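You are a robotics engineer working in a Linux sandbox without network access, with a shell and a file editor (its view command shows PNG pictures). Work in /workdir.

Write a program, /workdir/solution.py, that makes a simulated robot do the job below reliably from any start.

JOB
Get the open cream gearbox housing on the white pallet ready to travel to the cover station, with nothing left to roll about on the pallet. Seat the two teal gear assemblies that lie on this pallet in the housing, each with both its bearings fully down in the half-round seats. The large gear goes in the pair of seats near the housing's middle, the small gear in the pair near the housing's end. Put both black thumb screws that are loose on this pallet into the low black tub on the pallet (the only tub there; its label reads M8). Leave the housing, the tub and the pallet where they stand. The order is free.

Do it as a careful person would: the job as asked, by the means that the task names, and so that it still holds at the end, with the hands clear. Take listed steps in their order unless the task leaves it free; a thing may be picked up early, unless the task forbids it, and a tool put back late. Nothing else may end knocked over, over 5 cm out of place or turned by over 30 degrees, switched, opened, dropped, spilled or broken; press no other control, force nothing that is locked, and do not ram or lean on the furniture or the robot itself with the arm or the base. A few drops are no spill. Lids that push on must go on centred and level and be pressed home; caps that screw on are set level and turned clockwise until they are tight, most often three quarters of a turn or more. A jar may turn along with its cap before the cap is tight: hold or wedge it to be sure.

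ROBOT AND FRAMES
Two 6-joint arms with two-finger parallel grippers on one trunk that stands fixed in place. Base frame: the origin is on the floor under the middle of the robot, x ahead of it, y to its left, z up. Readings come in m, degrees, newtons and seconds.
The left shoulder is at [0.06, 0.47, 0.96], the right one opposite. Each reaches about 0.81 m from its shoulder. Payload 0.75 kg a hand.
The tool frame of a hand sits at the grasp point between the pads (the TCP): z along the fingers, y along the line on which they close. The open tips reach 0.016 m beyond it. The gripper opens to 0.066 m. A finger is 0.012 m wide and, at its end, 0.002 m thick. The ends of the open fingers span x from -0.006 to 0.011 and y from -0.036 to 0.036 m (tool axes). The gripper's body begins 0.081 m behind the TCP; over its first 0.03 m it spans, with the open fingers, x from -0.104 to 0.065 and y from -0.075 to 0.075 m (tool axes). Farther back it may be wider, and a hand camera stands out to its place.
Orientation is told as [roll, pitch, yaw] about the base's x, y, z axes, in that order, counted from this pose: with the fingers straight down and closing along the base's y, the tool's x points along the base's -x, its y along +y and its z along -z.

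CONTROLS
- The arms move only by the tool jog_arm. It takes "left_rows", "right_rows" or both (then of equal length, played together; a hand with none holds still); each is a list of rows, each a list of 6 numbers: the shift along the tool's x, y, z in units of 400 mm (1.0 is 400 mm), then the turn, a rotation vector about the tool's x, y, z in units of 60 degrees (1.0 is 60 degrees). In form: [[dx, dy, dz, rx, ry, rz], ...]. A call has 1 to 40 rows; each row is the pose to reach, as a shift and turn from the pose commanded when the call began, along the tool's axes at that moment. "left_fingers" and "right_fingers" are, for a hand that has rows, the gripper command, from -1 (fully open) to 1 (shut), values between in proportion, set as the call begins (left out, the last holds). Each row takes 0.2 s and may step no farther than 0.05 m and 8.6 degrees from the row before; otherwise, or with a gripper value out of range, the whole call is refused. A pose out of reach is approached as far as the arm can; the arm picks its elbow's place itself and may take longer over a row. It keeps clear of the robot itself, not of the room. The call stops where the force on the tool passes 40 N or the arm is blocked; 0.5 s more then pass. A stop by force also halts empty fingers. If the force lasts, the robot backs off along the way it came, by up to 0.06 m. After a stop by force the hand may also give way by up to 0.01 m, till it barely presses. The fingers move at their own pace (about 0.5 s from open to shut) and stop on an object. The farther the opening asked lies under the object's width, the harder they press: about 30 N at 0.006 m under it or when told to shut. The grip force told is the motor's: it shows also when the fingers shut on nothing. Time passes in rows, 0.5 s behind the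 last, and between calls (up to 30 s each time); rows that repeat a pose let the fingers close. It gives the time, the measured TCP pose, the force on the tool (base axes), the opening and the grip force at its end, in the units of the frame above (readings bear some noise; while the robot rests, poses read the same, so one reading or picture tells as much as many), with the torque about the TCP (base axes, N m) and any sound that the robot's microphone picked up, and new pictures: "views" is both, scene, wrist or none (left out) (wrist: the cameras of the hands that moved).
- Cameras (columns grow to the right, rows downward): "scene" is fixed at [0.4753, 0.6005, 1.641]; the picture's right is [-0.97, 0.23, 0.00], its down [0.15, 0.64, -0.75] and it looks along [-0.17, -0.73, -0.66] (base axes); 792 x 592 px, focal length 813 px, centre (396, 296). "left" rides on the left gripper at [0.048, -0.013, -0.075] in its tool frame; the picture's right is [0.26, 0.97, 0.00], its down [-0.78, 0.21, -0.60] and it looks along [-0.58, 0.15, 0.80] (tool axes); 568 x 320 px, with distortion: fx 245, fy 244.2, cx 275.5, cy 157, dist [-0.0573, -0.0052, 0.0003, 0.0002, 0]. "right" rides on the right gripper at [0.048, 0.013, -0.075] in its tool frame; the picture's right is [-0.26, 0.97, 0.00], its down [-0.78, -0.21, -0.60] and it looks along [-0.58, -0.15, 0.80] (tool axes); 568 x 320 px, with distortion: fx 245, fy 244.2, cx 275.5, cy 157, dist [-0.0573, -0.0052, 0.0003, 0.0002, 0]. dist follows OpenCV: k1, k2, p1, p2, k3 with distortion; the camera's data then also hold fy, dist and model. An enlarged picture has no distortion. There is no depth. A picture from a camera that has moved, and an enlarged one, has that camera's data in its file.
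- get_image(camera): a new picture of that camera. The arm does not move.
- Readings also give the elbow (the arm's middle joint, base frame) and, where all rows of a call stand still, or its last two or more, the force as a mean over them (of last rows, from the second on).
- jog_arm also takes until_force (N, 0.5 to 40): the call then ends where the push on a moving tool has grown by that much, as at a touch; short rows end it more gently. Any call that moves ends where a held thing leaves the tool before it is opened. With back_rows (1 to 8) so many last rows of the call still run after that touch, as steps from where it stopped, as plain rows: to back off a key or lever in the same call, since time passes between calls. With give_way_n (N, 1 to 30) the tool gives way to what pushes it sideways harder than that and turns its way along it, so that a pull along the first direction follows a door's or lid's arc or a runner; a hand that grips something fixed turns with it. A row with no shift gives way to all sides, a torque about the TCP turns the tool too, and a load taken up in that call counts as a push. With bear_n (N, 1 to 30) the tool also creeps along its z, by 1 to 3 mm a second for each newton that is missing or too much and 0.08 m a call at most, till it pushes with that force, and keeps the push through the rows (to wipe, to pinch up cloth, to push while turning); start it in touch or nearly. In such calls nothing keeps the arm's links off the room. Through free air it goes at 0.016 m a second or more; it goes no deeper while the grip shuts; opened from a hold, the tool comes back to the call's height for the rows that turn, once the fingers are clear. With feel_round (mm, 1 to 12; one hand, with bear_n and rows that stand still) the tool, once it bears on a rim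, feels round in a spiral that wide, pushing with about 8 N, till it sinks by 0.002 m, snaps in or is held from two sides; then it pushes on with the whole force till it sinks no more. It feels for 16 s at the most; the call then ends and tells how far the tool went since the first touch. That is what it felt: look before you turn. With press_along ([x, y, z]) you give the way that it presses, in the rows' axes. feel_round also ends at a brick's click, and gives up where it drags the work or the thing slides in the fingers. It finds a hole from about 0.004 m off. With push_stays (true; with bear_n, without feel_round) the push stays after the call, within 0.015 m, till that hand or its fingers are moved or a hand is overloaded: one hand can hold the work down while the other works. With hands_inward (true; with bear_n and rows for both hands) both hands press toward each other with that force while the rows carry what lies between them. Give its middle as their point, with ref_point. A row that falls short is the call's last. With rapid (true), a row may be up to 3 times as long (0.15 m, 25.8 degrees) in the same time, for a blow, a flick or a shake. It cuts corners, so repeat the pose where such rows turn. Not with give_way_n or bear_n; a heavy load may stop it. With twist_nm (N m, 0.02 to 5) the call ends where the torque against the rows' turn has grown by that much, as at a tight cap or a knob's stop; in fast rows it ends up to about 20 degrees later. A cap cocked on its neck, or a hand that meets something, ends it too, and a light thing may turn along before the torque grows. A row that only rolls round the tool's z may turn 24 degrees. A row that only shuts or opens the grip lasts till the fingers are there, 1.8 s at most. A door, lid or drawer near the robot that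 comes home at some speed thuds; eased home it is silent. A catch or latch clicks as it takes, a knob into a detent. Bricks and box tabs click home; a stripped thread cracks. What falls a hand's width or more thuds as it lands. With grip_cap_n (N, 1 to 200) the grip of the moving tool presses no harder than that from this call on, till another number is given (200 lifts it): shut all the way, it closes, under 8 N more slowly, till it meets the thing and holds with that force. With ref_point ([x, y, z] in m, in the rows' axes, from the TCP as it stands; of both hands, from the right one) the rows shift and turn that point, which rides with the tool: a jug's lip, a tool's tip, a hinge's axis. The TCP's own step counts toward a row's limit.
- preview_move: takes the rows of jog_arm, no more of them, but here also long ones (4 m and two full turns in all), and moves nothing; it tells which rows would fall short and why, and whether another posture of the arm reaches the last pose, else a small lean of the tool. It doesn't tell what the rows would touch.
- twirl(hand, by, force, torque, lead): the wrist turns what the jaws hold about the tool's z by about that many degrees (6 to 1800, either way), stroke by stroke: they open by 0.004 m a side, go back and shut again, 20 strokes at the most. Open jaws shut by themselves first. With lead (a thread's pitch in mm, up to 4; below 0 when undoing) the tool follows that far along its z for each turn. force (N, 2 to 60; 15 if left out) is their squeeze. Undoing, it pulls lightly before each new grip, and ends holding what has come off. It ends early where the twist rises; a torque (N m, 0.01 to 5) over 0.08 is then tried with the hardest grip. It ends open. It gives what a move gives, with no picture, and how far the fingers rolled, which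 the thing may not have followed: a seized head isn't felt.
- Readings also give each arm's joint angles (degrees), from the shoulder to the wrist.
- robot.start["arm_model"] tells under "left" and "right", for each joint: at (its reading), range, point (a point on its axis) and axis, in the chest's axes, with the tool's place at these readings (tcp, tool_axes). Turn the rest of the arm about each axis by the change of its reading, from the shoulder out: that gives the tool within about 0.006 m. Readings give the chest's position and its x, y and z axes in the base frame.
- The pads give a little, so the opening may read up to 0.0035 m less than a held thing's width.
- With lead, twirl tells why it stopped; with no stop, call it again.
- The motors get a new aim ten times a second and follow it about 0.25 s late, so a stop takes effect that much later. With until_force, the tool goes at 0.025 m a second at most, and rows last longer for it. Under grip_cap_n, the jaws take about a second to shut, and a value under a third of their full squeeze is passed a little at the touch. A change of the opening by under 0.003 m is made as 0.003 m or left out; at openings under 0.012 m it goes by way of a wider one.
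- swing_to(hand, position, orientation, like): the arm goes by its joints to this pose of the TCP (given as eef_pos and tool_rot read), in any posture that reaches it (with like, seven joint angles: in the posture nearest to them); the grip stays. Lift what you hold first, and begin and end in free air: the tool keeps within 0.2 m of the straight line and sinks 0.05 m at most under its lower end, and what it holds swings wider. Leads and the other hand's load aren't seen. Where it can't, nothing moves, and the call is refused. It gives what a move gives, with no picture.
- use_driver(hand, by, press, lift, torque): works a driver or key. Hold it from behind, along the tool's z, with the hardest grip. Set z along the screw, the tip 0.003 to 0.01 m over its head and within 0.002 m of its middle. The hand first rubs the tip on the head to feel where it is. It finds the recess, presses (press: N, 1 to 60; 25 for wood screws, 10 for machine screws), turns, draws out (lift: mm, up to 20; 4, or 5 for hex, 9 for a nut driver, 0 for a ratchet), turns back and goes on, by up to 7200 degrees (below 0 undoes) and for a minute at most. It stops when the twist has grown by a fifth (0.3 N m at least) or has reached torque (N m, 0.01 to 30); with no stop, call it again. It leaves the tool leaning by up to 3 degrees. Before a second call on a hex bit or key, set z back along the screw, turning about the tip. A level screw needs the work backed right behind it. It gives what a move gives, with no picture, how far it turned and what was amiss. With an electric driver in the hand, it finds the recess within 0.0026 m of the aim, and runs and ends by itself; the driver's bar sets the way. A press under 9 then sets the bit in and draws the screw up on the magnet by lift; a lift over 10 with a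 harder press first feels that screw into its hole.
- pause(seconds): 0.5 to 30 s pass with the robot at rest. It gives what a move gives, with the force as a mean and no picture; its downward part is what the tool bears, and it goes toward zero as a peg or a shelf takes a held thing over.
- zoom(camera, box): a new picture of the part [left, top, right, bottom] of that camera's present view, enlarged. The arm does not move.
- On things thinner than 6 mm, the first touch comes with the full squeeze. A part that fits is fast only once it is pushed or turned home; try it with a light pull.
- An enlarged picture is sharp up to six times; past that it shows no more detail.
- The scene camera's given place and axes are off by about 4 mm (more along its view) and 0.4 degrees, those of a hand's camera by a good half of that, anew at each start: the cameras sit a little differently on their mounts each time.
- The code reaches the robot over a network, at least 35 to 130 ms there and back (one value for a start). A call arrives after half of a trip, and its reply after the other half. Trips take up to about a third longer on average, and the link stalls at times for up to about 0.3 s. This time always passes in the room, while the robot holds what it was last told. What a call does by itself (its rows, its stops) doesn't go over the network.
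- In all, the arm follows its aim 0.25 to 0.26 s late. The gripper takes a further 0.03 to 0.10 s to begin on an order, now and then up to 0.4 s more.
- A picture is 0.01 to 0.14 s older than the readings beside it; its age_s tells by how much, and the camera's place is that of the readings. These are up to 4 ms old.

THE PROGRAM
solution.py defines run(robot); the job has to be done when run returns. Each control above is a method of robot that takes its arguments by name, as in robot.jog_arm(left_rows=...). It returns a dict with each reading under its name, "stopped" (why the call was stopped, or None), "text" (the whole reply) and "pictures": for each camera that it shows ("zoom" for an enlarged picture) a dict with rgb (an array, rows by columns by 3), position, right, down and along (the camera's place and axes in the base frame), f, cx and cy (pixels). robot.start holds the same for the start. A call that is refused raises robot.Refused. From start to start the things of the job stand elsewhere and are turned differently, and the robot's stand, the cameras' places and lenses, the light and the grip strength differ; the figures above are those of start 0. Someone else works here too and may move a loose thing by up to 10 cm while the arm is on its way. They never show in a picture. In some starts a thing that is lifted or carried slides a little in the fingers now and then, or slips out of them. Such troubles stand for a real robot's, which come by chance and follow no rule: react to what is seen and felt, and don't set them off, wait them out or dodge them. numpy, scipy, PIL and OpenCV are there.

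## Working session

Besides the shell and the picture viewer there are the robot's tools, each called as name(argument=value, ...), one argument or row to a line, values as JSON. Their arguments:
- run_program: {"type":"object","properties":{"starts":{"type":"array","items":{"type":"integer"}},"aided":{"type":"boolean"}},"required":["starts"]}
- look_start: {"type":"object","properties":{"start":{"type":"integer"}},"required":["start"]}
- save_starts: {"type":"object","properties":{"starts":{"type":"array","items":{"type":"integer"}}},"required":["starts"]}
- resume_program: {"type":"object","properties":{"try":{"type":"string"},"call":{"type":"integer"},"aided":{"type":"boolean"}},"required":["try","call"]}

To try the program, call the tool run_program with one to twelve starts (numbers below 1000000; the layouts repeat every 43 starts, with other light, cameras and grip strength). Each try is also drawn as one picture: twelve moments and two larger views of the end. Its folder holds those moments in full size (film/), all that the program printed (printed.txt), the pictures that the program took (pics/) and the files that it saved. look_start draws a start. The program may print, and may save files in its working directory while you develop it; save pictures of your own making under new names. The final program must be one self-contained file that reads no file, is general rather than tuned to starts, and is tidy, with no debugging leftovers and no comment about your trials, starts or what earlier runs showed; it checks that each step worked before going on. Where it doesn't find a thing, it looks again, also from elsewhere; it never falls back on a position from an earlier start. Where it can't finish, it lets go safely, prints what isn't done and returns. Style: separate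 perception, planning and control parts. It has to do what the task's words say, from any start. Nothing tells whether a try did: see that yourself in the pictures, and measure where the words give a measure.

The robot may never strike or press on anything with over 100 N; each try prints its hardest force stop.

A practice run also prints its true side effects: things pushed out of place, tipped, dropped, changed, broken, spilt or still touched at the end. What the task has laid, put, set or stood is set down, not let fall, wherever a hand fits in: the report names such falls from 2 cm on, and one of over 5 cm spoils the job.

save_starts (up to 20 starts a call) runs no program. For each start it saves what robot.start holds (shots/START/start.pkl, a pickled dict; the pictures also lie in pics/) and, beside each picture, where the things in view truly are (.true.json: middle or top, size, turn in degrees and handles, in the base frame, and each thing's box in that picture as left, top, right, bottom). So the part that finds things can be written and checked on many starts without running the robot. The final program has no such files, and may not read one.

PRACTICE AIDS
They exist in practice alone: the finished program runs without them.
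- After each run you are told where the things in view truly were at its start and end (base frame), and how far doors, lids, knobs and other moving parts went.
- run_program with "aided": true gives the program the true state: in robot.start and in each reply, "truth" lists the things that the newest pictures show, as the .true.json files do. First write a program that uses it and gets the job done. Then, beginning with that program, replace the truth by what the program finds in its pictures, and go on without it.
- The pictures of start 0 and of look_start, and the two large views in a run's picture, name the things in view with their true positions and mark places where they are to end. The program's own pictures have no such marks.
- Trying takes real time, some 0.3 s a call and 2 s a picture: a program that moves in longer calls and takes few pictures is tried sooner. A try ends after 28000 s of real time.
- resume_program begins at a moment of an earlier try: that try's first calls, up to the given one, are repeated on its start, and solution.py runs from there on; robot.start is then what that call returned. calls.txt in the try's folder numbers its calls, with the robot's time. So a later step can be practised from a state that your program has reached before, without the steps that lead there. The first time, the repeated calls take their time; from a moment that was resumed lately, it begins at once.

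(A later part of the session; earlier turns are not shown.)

View /workdir/dev/m1.png

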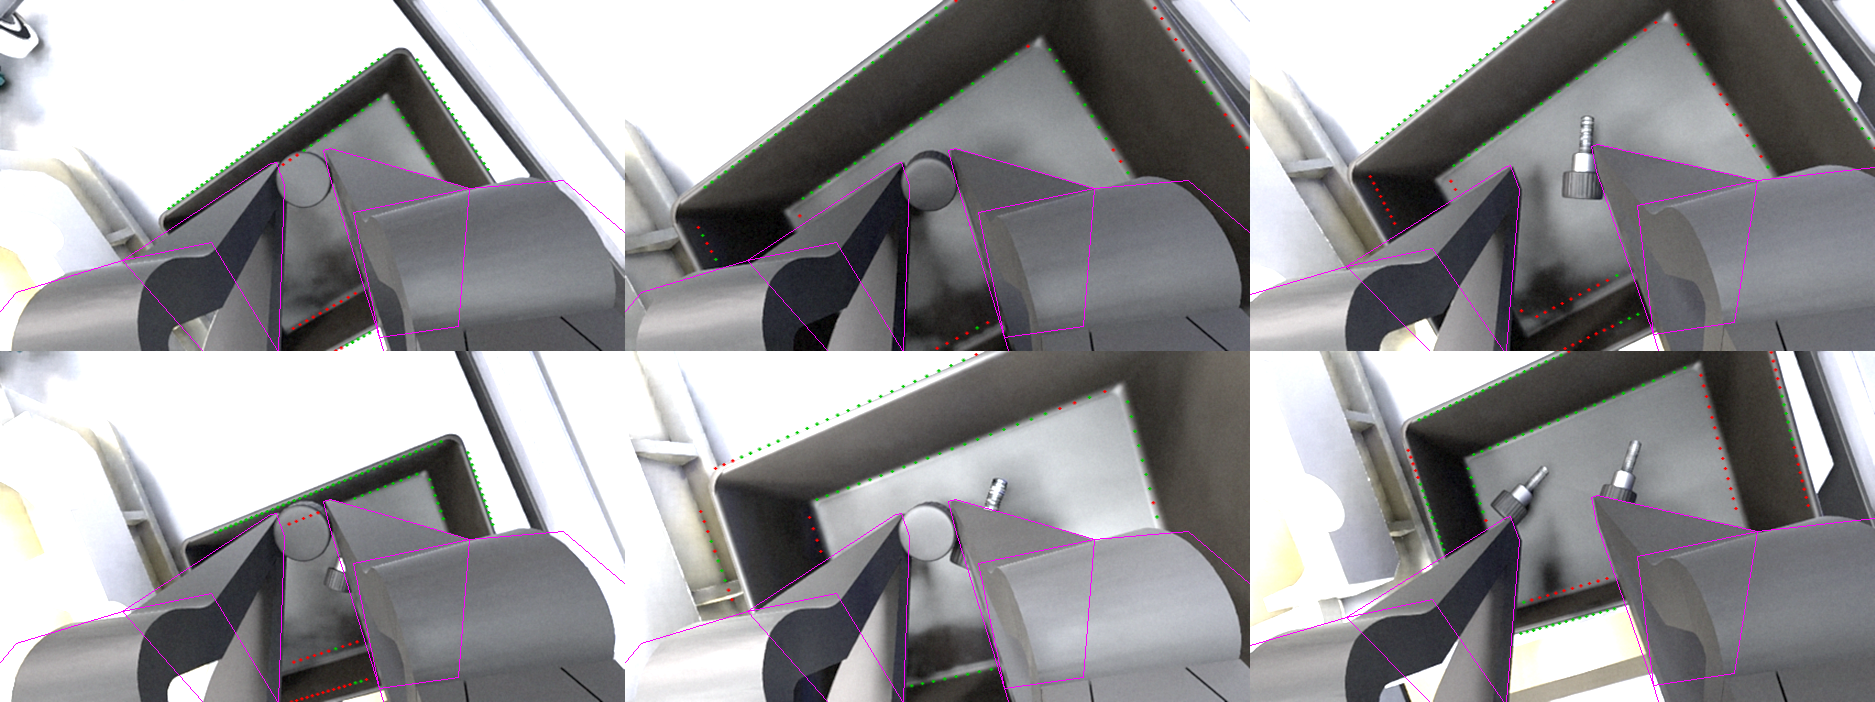

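```bash
cd /workdir && wc -l src/*.py dev/*.py && cat src/a_geometry.py src/b_shapes.py
```

```text
   105 src/a_geometry.py
   304 src/b_shapes.py
   298 src/c_perception.py
   224 src/d_planning.py
    88 src/e_control.py
  1019 dev/_all.py
    39 dev/base.py
     5 dev/build.py
    17 dev/e1.py
    34 dev/e2.py
    26 dev/e3.py
   124 dev/e4.py
    26 dev/e5.py
    32 dev/lib.py
    12 dev/mont.py
    24 dev/rect.py
    30 dev/t1.py
    14 dev/t2.py
    10 dev/t2b.py
    17 dev/t3.py
    19 dev/t4.py
    18 dev/t5.py
    25 dev/t6.py
    10 dev/t7.py
    16 dev/tab.py
  2536 total
"""Seat two gear assemblies in the gearbox housing and put two thumb screws into the tub.

Parts: geometry, shapes, perception, planning, control, and the job itself.
Lengths are in metres; a pose is a 4 x 4 matrix.
"""
import itertools

import cv2
import numpy as np
from scipy.spatial import ConvexHull
from scipy.spatial.transform import Rotation

# ======================================================================================
# Geometry: these take single vectors and poses as well as stacks of them
# ======================================================================================

MM = 0.001
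DEG = np.pi / 180
X, Y, Z = np.eye(3)


def norm(v):
    return np.linalg.norm(v, axis=-1)


def unit(v):
    return np.asarray(v, float) / np.maximum(norm(v), 1e-12)[..., None]


def dot(a, b):
    return np.sum(a * b, axis=-1)


def times(amounts, vectors):
    return np.asarray(amounts)[..., None] * vectors


def grid(*choices):
    """All combinations of the choices, as one array for each."""
    return [values.ravel() for values in np.meshgrid(*choices, indexing="ij")]


def rotation(vector):
    return Rotation.from_rotvec(np.array(vector, float)).as_matrix()


def rotate(matrix, vector):
    return (matrix @ np.asarray(vector)[..., None])[..., 0]


def pose_of(position=(0, 0, 0), axes=np.eye(3)):
    pose = np.zeros(np.broadcast_shapes(np.shape(position)[:-1], axes.shape[:-2]) + (4, 4))
    pose[..., :3, :3], pose[..., :3, 3], pose[..., 3, 3] = axes, position, 1
    return pose


def flat_pose(position, yaw):
    return pose_of(position, rotation(times(yaw, Z)))


def yaw_of(pose):
    return np.arctan2(pose[..., 1, 0], pose[..., 0, 0])


def axes_from(z, y):
    """Right-handed axes with this z, and y as near to the given one as it can be."""
    z = unit(z)
    y = unit(y - times(dot(z, y), z))
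    return np.stack(np.broadcast_arrays(np.cross(y, z), y, z), axis=-1)


def inverse(pose):
    back = np.swapaxes(pose[..., :3, :3], -1, -2)
    return pose_of(-rotate(back, pose[..., :3, 3]), back)


def apply(pose, points):
    """Many points under one pose, or one point under many poses."""
    return np.asarray(points) @ np.swapaxes(pose[..., :3, :3], -1, -2) + pose[..., :3, 3]


def shifted(pose, shift):
    return pose_of(pose[..., :3, 3] + shift, pose[..., :3, :3])


def turned(pose, vector, pivot=None):
    """The pose turned by a rotation vector about a point (left out: about its own origin)."""
    pivot = pose[..., :3, 3] if pivot is None else pivot
    turn = rotation(vector)
    return pose_of(pivot + rotate(turn, pose[..., :3, 3] - pivot), turn @ pose[..., :3, :3])


def difference(start, end):
    """Shift and rotation vector, six numbers, that take one pose to another."""
    return np.append(end[:3, 3] - start[:3, 3], Rotation.from_matrix(end[:3, :3] @ start[:3, :3].T).as_rotvec())


def changed(pose, change, pivot=None):
    return shifted(turned(pose, change[3:], pivot), change[:3])


def turn_onto(a, b):
    """The shortest rotation vector that takes direction a to direction b."""
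    axis = np.cross(unit(a), unit(b))
    return times(np.arctan2(norm(axis), dot(unit(a), unit(b))), unit(axis))


# ======================================================================================
# Shapes: what the parts and the gripper look like, and the room they take up
# ======================================================================================

PALLET_TOP = 0.92
PALLET_SIZE = np.array([0.382, 0.350])
LIGHT, TEAL = 0, 1  # picture channels that edges are looked for in


class Edges:
    """Points on a body's edges, each with its tangent and a direction into the face it bounds.

    sign tells whether that face is higher (1) or lower (-1) in the channel, or either (0).
    """

    def __init__(self, rows):
        self.rows = rows
        self.point, self.tangent, self.inward = rows[:, 0:3], rows[:, 3:6], rows[:, 6:9]
        self.channel, self.sign = rows[:, 9].astype(int), rows[:, 10]

    def __len__(self):
        return len(self.rows)

    def __getitem__(self, which):
        return Edges(self.rows[which])

    @staticmethod
    def make(point, tangent, inward, channel, sign):
        columns = [np.broadcast_to(v, point.shape) for v in (point, tangent, inward)]
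        return Edges(np.hstack(columns + [np.tile([channel, sign], (len(point), 1))]))

    @staticmethod
    def join(parts):
        return Edges(np.vstack([part.rows for part in parts]))


def line_edge(start, end, inward, sign, channel=LIGHT, step=2.5 * MM):
    start, end = np.asarray(start, float), np.asarray(end, float)
    count = max(1, int(norm(end - start) / step))
    share = (np.arange(count)[:, None] + 0.5) / count
    return Edges.make(start + share * (end - start), unit(end - start), inward, channel, sign)


def arc_edge(centre, u, v, radius, span, sign, step=2.5 * MM):
    """An arc from direction u towards v; the face it bounds lies inside it."""
    count = max(3, int(radius * span / step))
    angle = (np.arange(count)[:, None] + 0.5) / count * span
    out = np.cos(angle) * u + np.sin(angle) * v
    return Edges.make(centre + radius * out, np.cos(angle) * v - np.sin(angle) * u, -out, LIGHT, sign)


def box_distance(points, low, high, corner=0.0):
    """Signed distance to a box whose upright edges are rounded."""
    low, high = np.asarray(low, float), np.asarray(high, float)
    q = np.abs(points - (low + high) / 2) - (high - low) / 2
    a, b = q[..., 0] + corner, q[..., 1] + corner
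    side = np.hypot(np.maximum(a, 0), np.maximum(b, 0)) + np.minimum(np.maximum(a, b), 0) - corner
    return extruded(side, q[..., 2])


def extruded(side, end):
    return np.hypot(np.maximum(side, 0), np.maximum(end, 0)) + np.minimum(np.maximum(side, end), 0)


class Housing:
    """Origin in the middle of the top face, x along the shafts, y towards the roomy end."""
    name = "housing"
    height = rest_height = 78 * MM
    radius = 0.125
    seat_y = {"large gear": 13.5 * MM, "small gear": -52.5 * MM}

    def __init__(self):
        parts = []
        for side in (-1, 1):
            def across(y, x0, x1, inward):
                parts.append(line_edge(np.array([side * x0, y, 0]) * MM, np.array([side * x1, y, 0]) * MM, inward * Y, 1))

            def along(x, y0, y1, inward):
                parts.append(line_edge(np.array([side * x, y0, 0]) * MM, np.array([side * x, y1, 0]) * MM, side * inward * X, 1))

            for y0, y1 in ((-84.7, -63.3), (-41.7, 2.7), (24.3, 48.5)):  # outer lips
                along(66.8, y0 + 1, y1 - 1, -1)
                across(y0, 54.5, 66, 1)
                across(y1, 54.5, 66, -1)
            for y0, y1 in ((-76, -64), (-41, -29), (-10, 2), (25, 37)):
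                along(53.2, y0, y1, 1)
            for y0, y1 in ((-28.5, -10.5), (37.5, 82.7)):  # lands beside the seats
                along(30, y0 + 1, y1 - 1, 1)
            along(52, 50, 87, -1)
            for seat in (13.5, -52.5):
                across(seat + 24, 31, 52, 1)
                across(seat - 24, 31, 52, -1)
                for x, radius in ((30, 24), (53.2, 10.8), (66.8, 10.8)):
                    parts.append(arc_edge(np.array([side * x, seat, 0]) * MM, Y, -Z, radius * MM, np.pi, 0, 4 * MM))
            for end, inner in ((1, 82.7), (-1, -84.9)):  # end flanges
                across(inner, 0, 29, end)
                across(end * 110.5, 0, 27, -end)
                parts.append(arc_edge(np.array([side * 27, end * 85.5, 0]) * MM, side * X, end * Y, 25 * MM, np.pi / 2, 1))
        for y in (101.5, -98.5):  # brass inserts
            parts.append(arc_edge(y * MM * Y, X, Y, 3.4 * MM, 2 * np.pi, -1, 2 * MM))
        self._edges = Edges.join(parts)

    def edges(self, eye):
        return self._edges

    def distance(self, points):
        p = points / MM
        x, y, z = np.abs(p[..., 0]), p[..., 1], p[..., 2]
        solid = np.minimum.reduce([box_distance(p, (-52, -110.5, -8), (52, 110.5, 0), 25),
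                                   box_distance(p, (-45, -98, -78), (45, 96, 0), 12),
                                   box_distance(p, (-56, -108, -78), (56, 106, -72), 18),
                                   box_distance(p, (-67, -84.7, -32), (67, 48.5, 0))])
        off_axis = np.hypot(np.minimum(np.abs(y - 13.5), np.abs(y + 52.5)), z)
        hollow = np.minimum.reduce([box_distance(p, (-30, -84.9, -72), (30, 82.7, 200)),
                                    extruded(off_axis - 24, x - 53), off_axis - 10.8])
        return np.maximum(solid, -hollow) * MM

    def seat(self, gear_name):
        return self.seat_y[gear_name] * Y


class Tub:
    """Origin in the middle of its underside."""
    name = "tub"
    rest_height = 0.0
    radius = 0.1
    half = np.array([70, 50]) * MM
    height = 52 * MM
    floor = 3 * MM
    inset = 3.5 * MM

    def edges(self, eye):
        parts = []
        for out, run, reach, length in ((X, Y, *self.half), (Y, X, *self.half[::-1])):
            for side in (-1, 1):
                normal, ends = side * out, (length - 8 * MM) * run
                facing = (eye - reach * normal) @ normal > 0
                outline = (reach - 2 * MM) * normal if facing else reach * normal + (self.height - 0.5 * MM) * Z
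                parts.append(line_edge(outline - ends, outline + ends, Z if facing else -Z - normal, -1, step=3 * MM))
                if not facing:  # the floor shows lighter than the walls
                    foot = (reach - self.inset) * normal + (self.floor + MM) * Z
                    parts.append(line_edge(foot - ends, foot + ends, -normal, 1, step=5 * MM))
        for sx, sy in itertools.product((-1, 1), repeat=2):
            corner = np.append(self.half * (sx, sy), 0)
            if ((eye - corner)[0] * sx > 0) != ((eye - corner)[1] * sy > 0):
                inward = -unit([sx, sy, 0])
                parts.append(line_edge(corner + 5 * MM * (inward + Z), corner + 2.5 * MM * inward + 48 * MM * Z, inward, -1, step=3 * MM))
        return Edges.join(parts)

    def distance(self, points):
        inner = self.half - 2.5 * MM
        return np.maximum(box_distance(points, (*-self.half, 0), (*self.half, self.height), 6 * MM),
                          -box_distance(points, (*-inner, self.floor), (*inner, 1.0), 4 * MM))


class Spindle:
    """A row of cylinders along x, each given as start, end and radius in mm, and its look."""

    def __init__(self, name, cylinders, rest_height, step):
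        self.name, self.rest_height, self.step = name, rest_height * MM, step * MM
        self.cylinders = [(a * MM, b * MM, r * MM, look) for a, b, r, look in cylinders]
        self.radius = max(np.hypot(max(-a, b), r) for a, b, r, _ in self.cylinders)
        self.surface = np.vstack([arc_edge(x * X, Y, Z, r, 2 * np.pi, 0, max(r / 4, 3 * MM)).point
                                  for a, b, r, _ in self.cylinders for x in np.linspace(a, b, 2 + int((b - a) / 0.01))])

    def edges(self, eye):
        off_axis = max(np.hypot(eye[1], eye[2]), 1e-6)
        bearing = np.arctan2(eye[2], eye[1])
        parts = []
        for start, end, radius, look in self.cylinders:
            if look is None:
                continue
            channel, sign = {"teal": (TEAL, 1), "dark": (LIGHT, -1), "metal": (LIGHT, 0)}[look]
            if off_axis > radius:
                for side in (-1, 1):
                    angle = bearing + side * np.arccos(radius / off_axis)
                    out = np.array([0, np.cos(angle), np.sin(angle)])
                    parts.append(line_edge((start + MM) * X + radius * out, (end - MM) * X + radius * out,
                                           -out, sign, channel, 0.6 * self.step))
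            for x, end_normal in ((start, -X), (end, X)):
                rim = arc_edge(x * X, Y, Z, radius - (2 * MM if look == "teal" else 0.3 * MM), 2 * np.pi, sign, self.step)
                sight = eye - rim.point
                side_seen, end_seen = np.sum(sight * rim.inward, axis=1) < 0, sight @ end_normal > 0
                keep = (side_seen | end_seen) if look == "metal" else (side_seen != end_seen)
                parts.append(Edges.make(rim.point, rim.tangent, rim.inward - end_normal, channel, sign)[keep])
        return Edges.join(parts)

    def distance(self, points):
        x, r = points[..., 0], np.hypot(points[..., 1], points[..., 2])
        return np.minimum.reduce([extruded(r - radius, np.abs(x - (a + b) / 2) - (b - a) / 2)
                                  for a, b, radius, _ in self.cylinders])


class Gear(Spindle):
    """Origin in the middle of the wheel; the long end of the shaft points along x."""

    def __init__(self, name, wheel_radius, wheel_width, hub_radius, short_end):
        half = wheel_width / 2
        super().__init__(name, [(-half, half, wheel_radius, "teal"),
                                (-37, -half, hub_radius, "dark"), (half, 37, hub_radius, "dark"),
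                                (-51, -37, 23.5, "metal"), (37, 51, 23.5, "metal"),
                                (-short_end, -51, 6.85, "dark"), (51, 88.5, 6.85, "dark")], wheel_radius, 2.5)
        self.wheel_radius, self.wheel_width, self.hub_radius = wheel_radius * MM, wheel_width * MM, hub_radius * MM


HOUSING, TUB = Housing(), Tub()
LARGE_GEAR, SMALL_GEAR = Gear("large gear", 46, 24, 14.25, 66), Gear("small gear", 24, 27, 12.25, 59)
# The screw's origin is in the middle of its knob, and x points away from the shank.
SCREW = Spindle("thumb screw", [(-5.5, 5.5, 9, "dark"), (-11.5, -5.5, 5.5, None), (-28.5, -11.5, 3, "metal")], 28.5, 1.5)


class Convex:
    """A convex solid given by its corners."""

    def __init__(self, corners):
        self.corners = np.asarray(corners, float)
        self.planes = ConvexHull(self.corners).equations
        self.radius = norm(self.corners).max()

    def distance(self, points):
        return (points @ self.planes[:, :3].T + self.planes[:, 3]).max(axis=-1)


class Body:
    """A shape at a pose."""

    def __init__(self, shape, pose):
        self.shape, self.pose = shape, pose

    @property
    def position(self):
        return self.pose[:3, 3]

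    def distance(self, points):
        return self.shape.distance((points - self.position) @ self.pose[:3, :3])

    def nudge(self, change):
        self.pose = changed(self.pose, change)


FULL_GAP = 66 * MM
TIPS = np.array([4, 0, 16]) * MM  # the point between the fingertips, in the tool frame
# Sections of a finger in the tool frame, mm: z, least and greatest x, inner and outer y from the jaw.
FINGER_SECTIONS = [(16, -0.9, 8.9, 0.1, 2.3), (-24, -14.9, 17.2, 4.0, 19.4), (-36, -20, 20, 5, 24),
                   (-50, -27, 29, 6, 27), (-75, -28, 27, 6.5, 27)]
# Boxes round the rail, the wrist, the camera and the bracket opposite it, mm.
HAND_BOXES = [((-20, -76, -104), (20, 76, -73)), ((-40, -36, -200), (36, 36, -95)),
              ((20, -27, -96), (66, 27, -72)), ((-116, -24, -140), (-60, 24, -94))]


def finger_corners(sections, side):
    """Corners of each section, in order round it, for the jaw at y = 0."""
    return np.array([[(x0, side * y0, z), (x1, side * y0, z), (x1, side * y1, z), (x0, side * y1, z)]
                     for z, x0, x1, y0, y1 in sections]) * MM


class Fingertips:
    """The outlines of both fingertips as their own hand's camera sees them."""
    radius = 0.1

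    def __init__(self, gap):
        parts = []
        for side in (-1, 1):
            tip, back = finger_corners(FINGER_SECTIONS[:2], side) + side * gap / 2 * Y
            parts += [line_edge(tip[2], back[2], -X, -1, step=2 * MM), line_edge(tip[0], back[0], side * Y, -1, step=2 * MM),
                      line_edge(tip[0] + MM * X, tip[1] - MM * X, side * Y - Z, -1, step=0.8 * MM)]
        self._edges = Edges.join(parts)

    def edges(self, eye):
        return self._edges

    def distance(self, points):
        return np.full(points.shape[:-1], 1.0)


FINGER_PARTS = [(side, Convex(finger_corners(part, side).reshape(-1, 3)))
                for side in (-1, 1) for part in (FINGER_SECTIONS[:3], FINGER_SECTIONS[2:])]


def finger_bodies(tool, gap):
    return [Body(part, tool @ pose_of(side * gap / 2 * Y)) for side, part in FINGER_PARTS]


def box_surface(low, high, step):
    axes = [np.linspace(a, b, 2 + int((b - a) / step)) for a, b in zip(low, high)]
    points = np.stack(np.meshgrid(*axes), axis=-1).reshape(-1, 3)
    return points[np.any((points == low) | (points == high), axis=1)] * MM


def finger_surface(side):
    levels = np.array([16, 12, 8, 4, 0, -5, -10, -16, -24, -30, -36, -43, -50, -58, -66, -75])
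    table = np.array(FINGER_SECTIONS)[::-1]
    corners = finger_corners(np.stack([np.interp(levels, table[:, 0], column) for column in table.T], axis=1), side)
    return np.vstack([corners + share * (np.roll(corners, 1, axis=1) - corners) for share in (0, 1 / 3, 2 / 3)]).reshape(-1, 3)


FINGER_SURFACES = {side: finger_surface(side) for side in (-1, 1)}
HAND_SURFACE = np.vstack([box_surface(low, high, 16) for low, high in HAND_BOXES])


def finger_points(gap):
    return np.vstack([points + side * gap / 2 * Y for side, points in FINGER_SURFACES.items()])
```

```bash
cd /workdir && cat src/c_perception.py
```

```text
# ======================================================================================
# Perception
# ======================================================================================

def camera_pose(picture):
    """The reported pose of a picture's camera: x right, y down, z along the view."""
    return pose_of(picture["position"], axes_from(np.array(picture["along"]), np.array(picture["down"])))


class View:
    """An undistorted picture, with the pose of its camera."""
    BINS = 16

    def __init__(self, picture):
        self.rgb = picture["rgb"]
        self.height, self.width = self.rgb.shape[:2]
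        self.focal, self.centre = picture["f"], np.array([picture["cx"], picture["cy"]]) - 0.5
        self.pose = camera_pose(picture)
        red, green, blue = cv2.split(cv2.GaussianBlur(self.rgb.astype(np.float32), (0, 0), 0.8))
        self.light = 0.4 * red + 0.4 * green + 0.2 * blue
        self.teal = np.clip((np.minimum(green, 1.25 * blue) - red) / (green + red + 25), 0, 0.35)
        level = cv2.GaussianBlur(self.light, (0, 0), 6) + 40
        self.gradients = [(cv2.Sobel(channel, cv2.CV_32F, 1, 0) / 8 * gain, cv2.Sobel(channel, cv2.CV_32F, 0, 1) / 8 * gain)
                          for channel, gain in ((self.light, 1 / level), (self.teal, 2.5))]
        self._responses = {}
        self.offset, self.pivot = None, self.eye

    def mount(self, offset, carrier, place):
        """Put the camera at its place on a carrier whose reported pose is off by the offset."""
        carrier = offset.true(carrier)
        self.offset, self.pivot, self.pose = offset, carrier[:3, 3], carrier @ place
        return self

    def nudge(self, change):
        self.pose = changed(self.pose, change, self.pivot)
        self.pivot = self.pivot + change[:3]

    @property
    def eye(self):
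        return self.pose[:3, 3]

    def project(self, points):
        local = (points - self.eye) @ self.pose[:3, :3]
        return self.centre + self.focal * local[..., :2] / np.maximum(local[..., 2:], 1e-3)

    def ray(self, pixels):
        flat = (np.asarray(pixels, float) - self.centre) / self.focal
        return unit(np.concatenate([flat, np.ones_like(flat[..., :1])], axis=-1) @ self.pose[:3, :3].T)

    def on_level(self, pixels, height):
        ray = self.ray(pixels)
        return self.eye + ray * (height - self.eye[2]) / np.minimum(ray[..., 2:], -1e-3)

    def inside(self, pixels, margin=3):
        return np.all((pixels >= margin) & (pixels <= np.array([self.width, self.height]) - 1 - margin), axis=-1)

    @staticmethod
    def sample(image, pixels):
        pixels = np.asarray(pixels, np.float32)
        grid = pixels.reshape(len(pixels), -1, 2)
        return cv2.remap(image, grid, None, cv2.INTER_LINEAR, borderMode=cv2.BORDER_REPLICATE).reshape(pixels.shape[:-1])

    def response(self, channel, direction, either_way, slack):
        """How well each pixel lies near an edge that rises in one of BINS directions."""
        key = (channel, direction % (self.BINS // 2) if either_way else direction, either_way, slack)
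        if key not in self._responses:
            angle = 2 * np.pi * direction / self.BINS
            gx, gy = self.gradients[channel]
            size = np.hypot(gx, gy) + 1e-6
            agreement = (gx * np.float32(np.cos(angle)) + gy * np.float32(np.sin(angle))) / size
            agreement = np.abs(agreement) if either_way else np.maximum(agreement, 0)
            value = agreement ** 6 * size ** 2 / (size ** 2 + 0.015 ** 2)
            value = cv2.dilate(value, np.ones((2 * slack - 1,) * 2, np.uint8))
            self._responses[key] = cv2.GaussianBlur(value, (0, 0), 0.7 * slack)
        return self._responses[key]


def unobstructed(points, eye, bodies, margin):
    """Which points can be seen from the eye past the bodies, found by walking along each ray."""
    length = norm(eye - points)
    direction = (eye - points) / length[:, None]
    clear = np.ones(len(points), bool)
    for body in bodies:
        nearest = np.sum((body.position - points) * direction, axis=1)
        miss = norm(points + direction * nearest[:, None] - body.position)
        rays = np.flatnonzero(clear & (miss < body.shape.radius + margin))
        walked = np.maximum(2 * MM, nearest[rays] - body.shape.radius)
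        end = np.minimum(length[rays], nearest[rays] + body.shape.radius)
        for _ in range(45):
            going = walked < end
            rays, walked, end = rays[going], walked[going], end[going]
            if not len(rays):
                break
            room = body.distance(points[rays] + direction[rays] * walked[:, None])
            hit = room < margin
            clear[rays[hit]] = False
            walked = np.where(hit, np.inf, walked + np.maximum(room - margin, 1.5 * MM))
    return clear


def visible_edges(view, body, others, margin=1.5 * MM):
    """The body's edges that neither it nor the other bodies hide."""
    edges = body.shape.edges(apply(inverse(body.pose), view.eye))
    points = apply(body.pose, edges.point)
    keep = unobstructed(points, view.eye, [body], -0.15 * MM)
    keep[keep] = unobstructed(points[keep], view.eye, others, margin)
    return edges[keep]


def project_edges(view, pose, edges):
    """Pixels of the edges, and their normals in the picture, pointing up the expected slope."""
    pixels = view.project(apply(pose, edges.point))
    tangent = unit(view.project(apply(pose, edges.point + 1e-4 * edges.tangent)) - pixels)
    inward = view.project(apply(pose, edges.point + 1e-4 * edges.inward)) - pixels
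    normal = tangent[:, ::-1] * (1, -1)
    flip = np.where(np.sum(normal * inward, axis=1) < 0, -1, 1) * np.where(edges.sign < 0, -1, 1)
    return pixels, normal * flip[:, None]


def slide_edges(view, pose, edges, reach, slack=2):
    """How well the edges match when slid over the picture by up to reach pixels each way."""
    pixels, normal = project_edges(view, pose, edges)
    direction = np.round(np.arctan2(normal[:, 1], normal[:, 0]) / (2 * np.pi) * View.BINS).astype(int) % View.BINS
    total = np.zeros((2 * reach + 1,) * 2, np.float32)
    for (u, v), channel, way, sign in zip(np.round(pixels).astype(int), edges.channel, direction, edges.sign):
        u0, u1 = max(u - reach, 0), min(u + reach + 1, view.width)
        v0, v1 = max(v - reach, 0), min(v + reach + 1, view.height)
        if u0 < u1 and v0 < v1:
            patch = view.response(channel, way, sign == 0, slack)[v0:v1, u0:u1]
            total[v0 - v + reach:v1 - v + reach, u0 - u + reach:u1 - u + reach] += patch if sign else 0.6 * patch
    total /= max(len(edges), 1)
    _, score, _, place = cv2.minMaxLoc(total)
    return score, np.array(place, float) - reach


def match_edges(view, pose, edges, reach):
    """For each edge point: how far along its normal the picture's edge lies, and how strong it is."""
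    pixels, normal = project_edges(view, pose, edges)
    offsets = np.arange(-reach - 0.5, reach + 0.6, 0.5)
    spots = pixels[:, None] + offsets[None, :, None] * normal[:, None]
    slope = np.zeros(spots.shape[:2])
    for channel, (gx, gy) in enumerate(view.gradients):
        these = edges.channel == channel
        if these.any():
            x, y = view.sample(gx, spots[these]), view.sample(gy, spots[these])
            rise = x * normal[these, :1] + y * normal[these, 1:]
            slope[these] = rise * (rise / (np.hypot(x, y) + 1e-6)) ** 4
    slope = np.where(edges.sign[:, None] == 0, np.abs(slope), slope)
    before, here, after = slope[:, :-2], slope[:, 1:-1], slope[:, 2:]
    strength = np.where((here >= before) & (here > after) & (here > 0.004), here / (np.abs(here) + 0.02), 0)
    best = np.argmax(strength * np.exp(-0.5 * (offsets[1:-1] / (0.7 * reach)) ** 2), axis=1)
    row = np.arange(len(best))
    before, here, after = before[row, best], here[row, best], after[row, best]
    fine = 0.25 * (before - after) / np.minimum(before - 2 * here + after, -1e-9)
    return pixels, normal, offsets[1:-1][best] + np.clip(fine, -0.5, 0.5), strength[row, best] * view.inside(pixels)


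class Fit:
    """A fitted pose, with the share of the edges in view that match and their number."""

    def __init__(self, pose, share=0.0, count=0, information=None):
        self.pose, self.share, self.count, self.information = pose, share, count, information


def fit_edges(view, body, others, covariance, prior=None, reaches=(5, 4, 3, 2.5, 2, 2, 1.5)):
    """Refine a body's pose on the picture's edges.

    covariance tells how far the pose may be from the prior: three shifts and three turns, base axes.
    """
    pose, prior = body.pose, body.pose if prior is None else prior
    stiffness = np.linalg.inv(covariance)
    for step, reach in enumerate(reaches):
        if step % 3 == 0:
            edges = visible_edges(view, Body(body.shape, pose), others)
            edges = edges[view.inside(view.project(apply(pose, edges.point)))]
            if len(edges) < 8:
                return Fit(pose)
        pixels, normal, offset, strength = match_edges(view, pose, edges, reach)
        points = apply(pose, edges.point)
        pull = np.stack([np.sum((view.project(points + 1e-5 * axis) - pixels) * normal, axis=1) / 1e-5 for axis in (X, Y, Z)], axis=1)
        jacobian = np.hstack([pull, np.cross(points - pose[:3, 3], pull)])
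        back, change = difference(pose, prior), np.zeros(6)
        for _ in range(4):
            weight = strength / (1 + ((offset - jacobian @ change) / (0.4 * reach)) ** 2) ** 2
            information = jacobian.T @ (weight[:, None] * jacobian) + stiffness
            change = np.linalg.solve(information, jacobian.T @ (weight * offset) + stiffness @ back)
        pose = changed(pose, change)
    matched = (strength > 0.25) & (np.abs(offset - jacobian @ change) < 1.0)
    return Fit(pose, matched.mean(), int(matched.sum()), information - stiffness)


def fit_near(view, body, others, covariance, reach, spins=(0.0,), depths=(1.0,)):
    """Fit a body that may show up to reach pixels from where it is expected, and turned in the picture."""
    edges = visible_edges(view, body, others)
    edges = edges[view.inside(view.project(apply(body.pose, edges.point)), -reach)]
    if len(edges) < 8:
        return Fit(body.pose)
    edges = edges[::1 + len(edges) // 220]
    pivot = apply(body.pose, edges.point.mean(axis=0))
    sight, tries = pivot - view.eye, []
    for spin, depth in itertools.product(spins, depths):
        pose = shifted(turned(body.pose, spin * unit(sight), pivot), (depth - 1) * sight)
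        score, slide = slide_edges(view, pose, edges, reach)
        tries.append((score, turned(pose, turn_onto(sight, view.ray(view.project(pivot) + slide)), view.eye)))
    tries.sort(key=lambda t: -t[0])
    fits = [fit_edges(view, Body(body.shape, pose), others, covariance, body.pose) for _, pose in tries[:3]]
    return max(fits, key=lambda fit: fit.share * fit.count)


def spread_of(shift, turn):
    """A covariance from standard deviations in mm and degrees, one for all axes or one for each."""
    return np.diag(np.concatenate([np.broadcast_to(shift, 3) * MM, np.broadcast_to(turn, 3) * DEG]) ** 2)


def fit_expected(view, body, others, covariance):
    """Fit a body within the room that the covariance leaves it; None if too little of it is in view."""
    edges = visible_edges(view, body, others)
    points = apply(body.pose, edges.point)
    points = points[view.inside(view.project(points))]
    if len(points) < 25:
        return None
    middle = points.mean(axis=0)
    sight, distance = unit(middle - view.eye), norm(middle - view.eye)
    carry = np.hstack([np.eye(3), np.cross(middle - body.position, np.eye(3))])
    shift = carry @ covariance @ carry.T
    along = np.sqrt(sight @ shift @ sight)
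    across = np.sqrt(max(np.trace(shift) - along ** 2, 0))
    spin = np.sqrt(sight @ covariance[3:, 3:] @ sight)
    size = view.focal * np.sqrt(np.mean(norm(points - middle) ** 2)) / distance

    def steps(deviation):
        count = min(int(2 * deviation * size / 5 + 0.5), 2)
        return np.arange(-count, count + 1) * 2 * deviation / (count + 0.5)

    reach = int(np.clip(2.5 * view.focal * across / distance, 10, 70))
    return fit_near(view, body, others, covariance, reach, steps(spin), 1 + steps(along / distance))


class Offset:
    """How far the true pose of a hand or of the scene camera lies from the reported one."""

    def __init__(self):
        self.change = np.zeros(6)

    def true(self, pose):
        return changed(pose, self.change)

    def reported(self, pose):
        return changed(pose, -self.change)

    def nudge(self, change):
        self.change = self.change + change


class Belief:
    """A Kalman filter over the poses of the things and the offsets of the cameras that see them."""

    def __init__(self):
        self.members, self.covariance = [], np.zeros((0, 0))

    def slot(self, member):
        start = 6 * self.members.index(member)
        return slice(start, start + 6)

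    def add(self, member, covariance):
        self.members.append(member)
        self.covariance = np.pad(self.covariance, (0, 6))
        self.loosen(member, covariance)

    def remove(self, member):
        slot = self.slot(member)
        self.covariance = np.delete(np.delete(self.covariance, slot, 0), slot, 1)
        self.members.remove(member)

    def loosen(self, member, covariance):
        self.covariance[self.slot(member), self.slot(member)] += covariance

    def _sighting(self, view, body):
        """How the pose in which the view shows the body depends on the members, and its covariance."""
        model = np.zeros((6, len(self.covariance)))
        model[:, self.slot(body)], model[:, self.slot(view.offset)] = np.eye(6), -np.eye(6)
        model[:3, self.slot(view.offset)][:, 3:] = -np.cross(body.position - view.pivot, np.eye(3))
        return model, model @ self.covariance @ model.T + spread_of(0.4, 0.25)

    def expected(self, view, body):
        return self._sighting(view, body)[1]

    def update(self, view, body, fit):
        model, expected = self._sighting(view, body)
        gain = self.covariance @ model.T @ np.linalg.inv(expected)
        left = np.linalg.inv(np.linalg.inv(expected) + fit.information)
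        change = gain @ difference(body.pose, fit.pose)
        self.covariance -= gain @ (expected - left) @ gain.T
        for member in self.members:
            member.nudge(change[self.slot(member)])
        view.nudge(change[self.slot(view.offset)])
```

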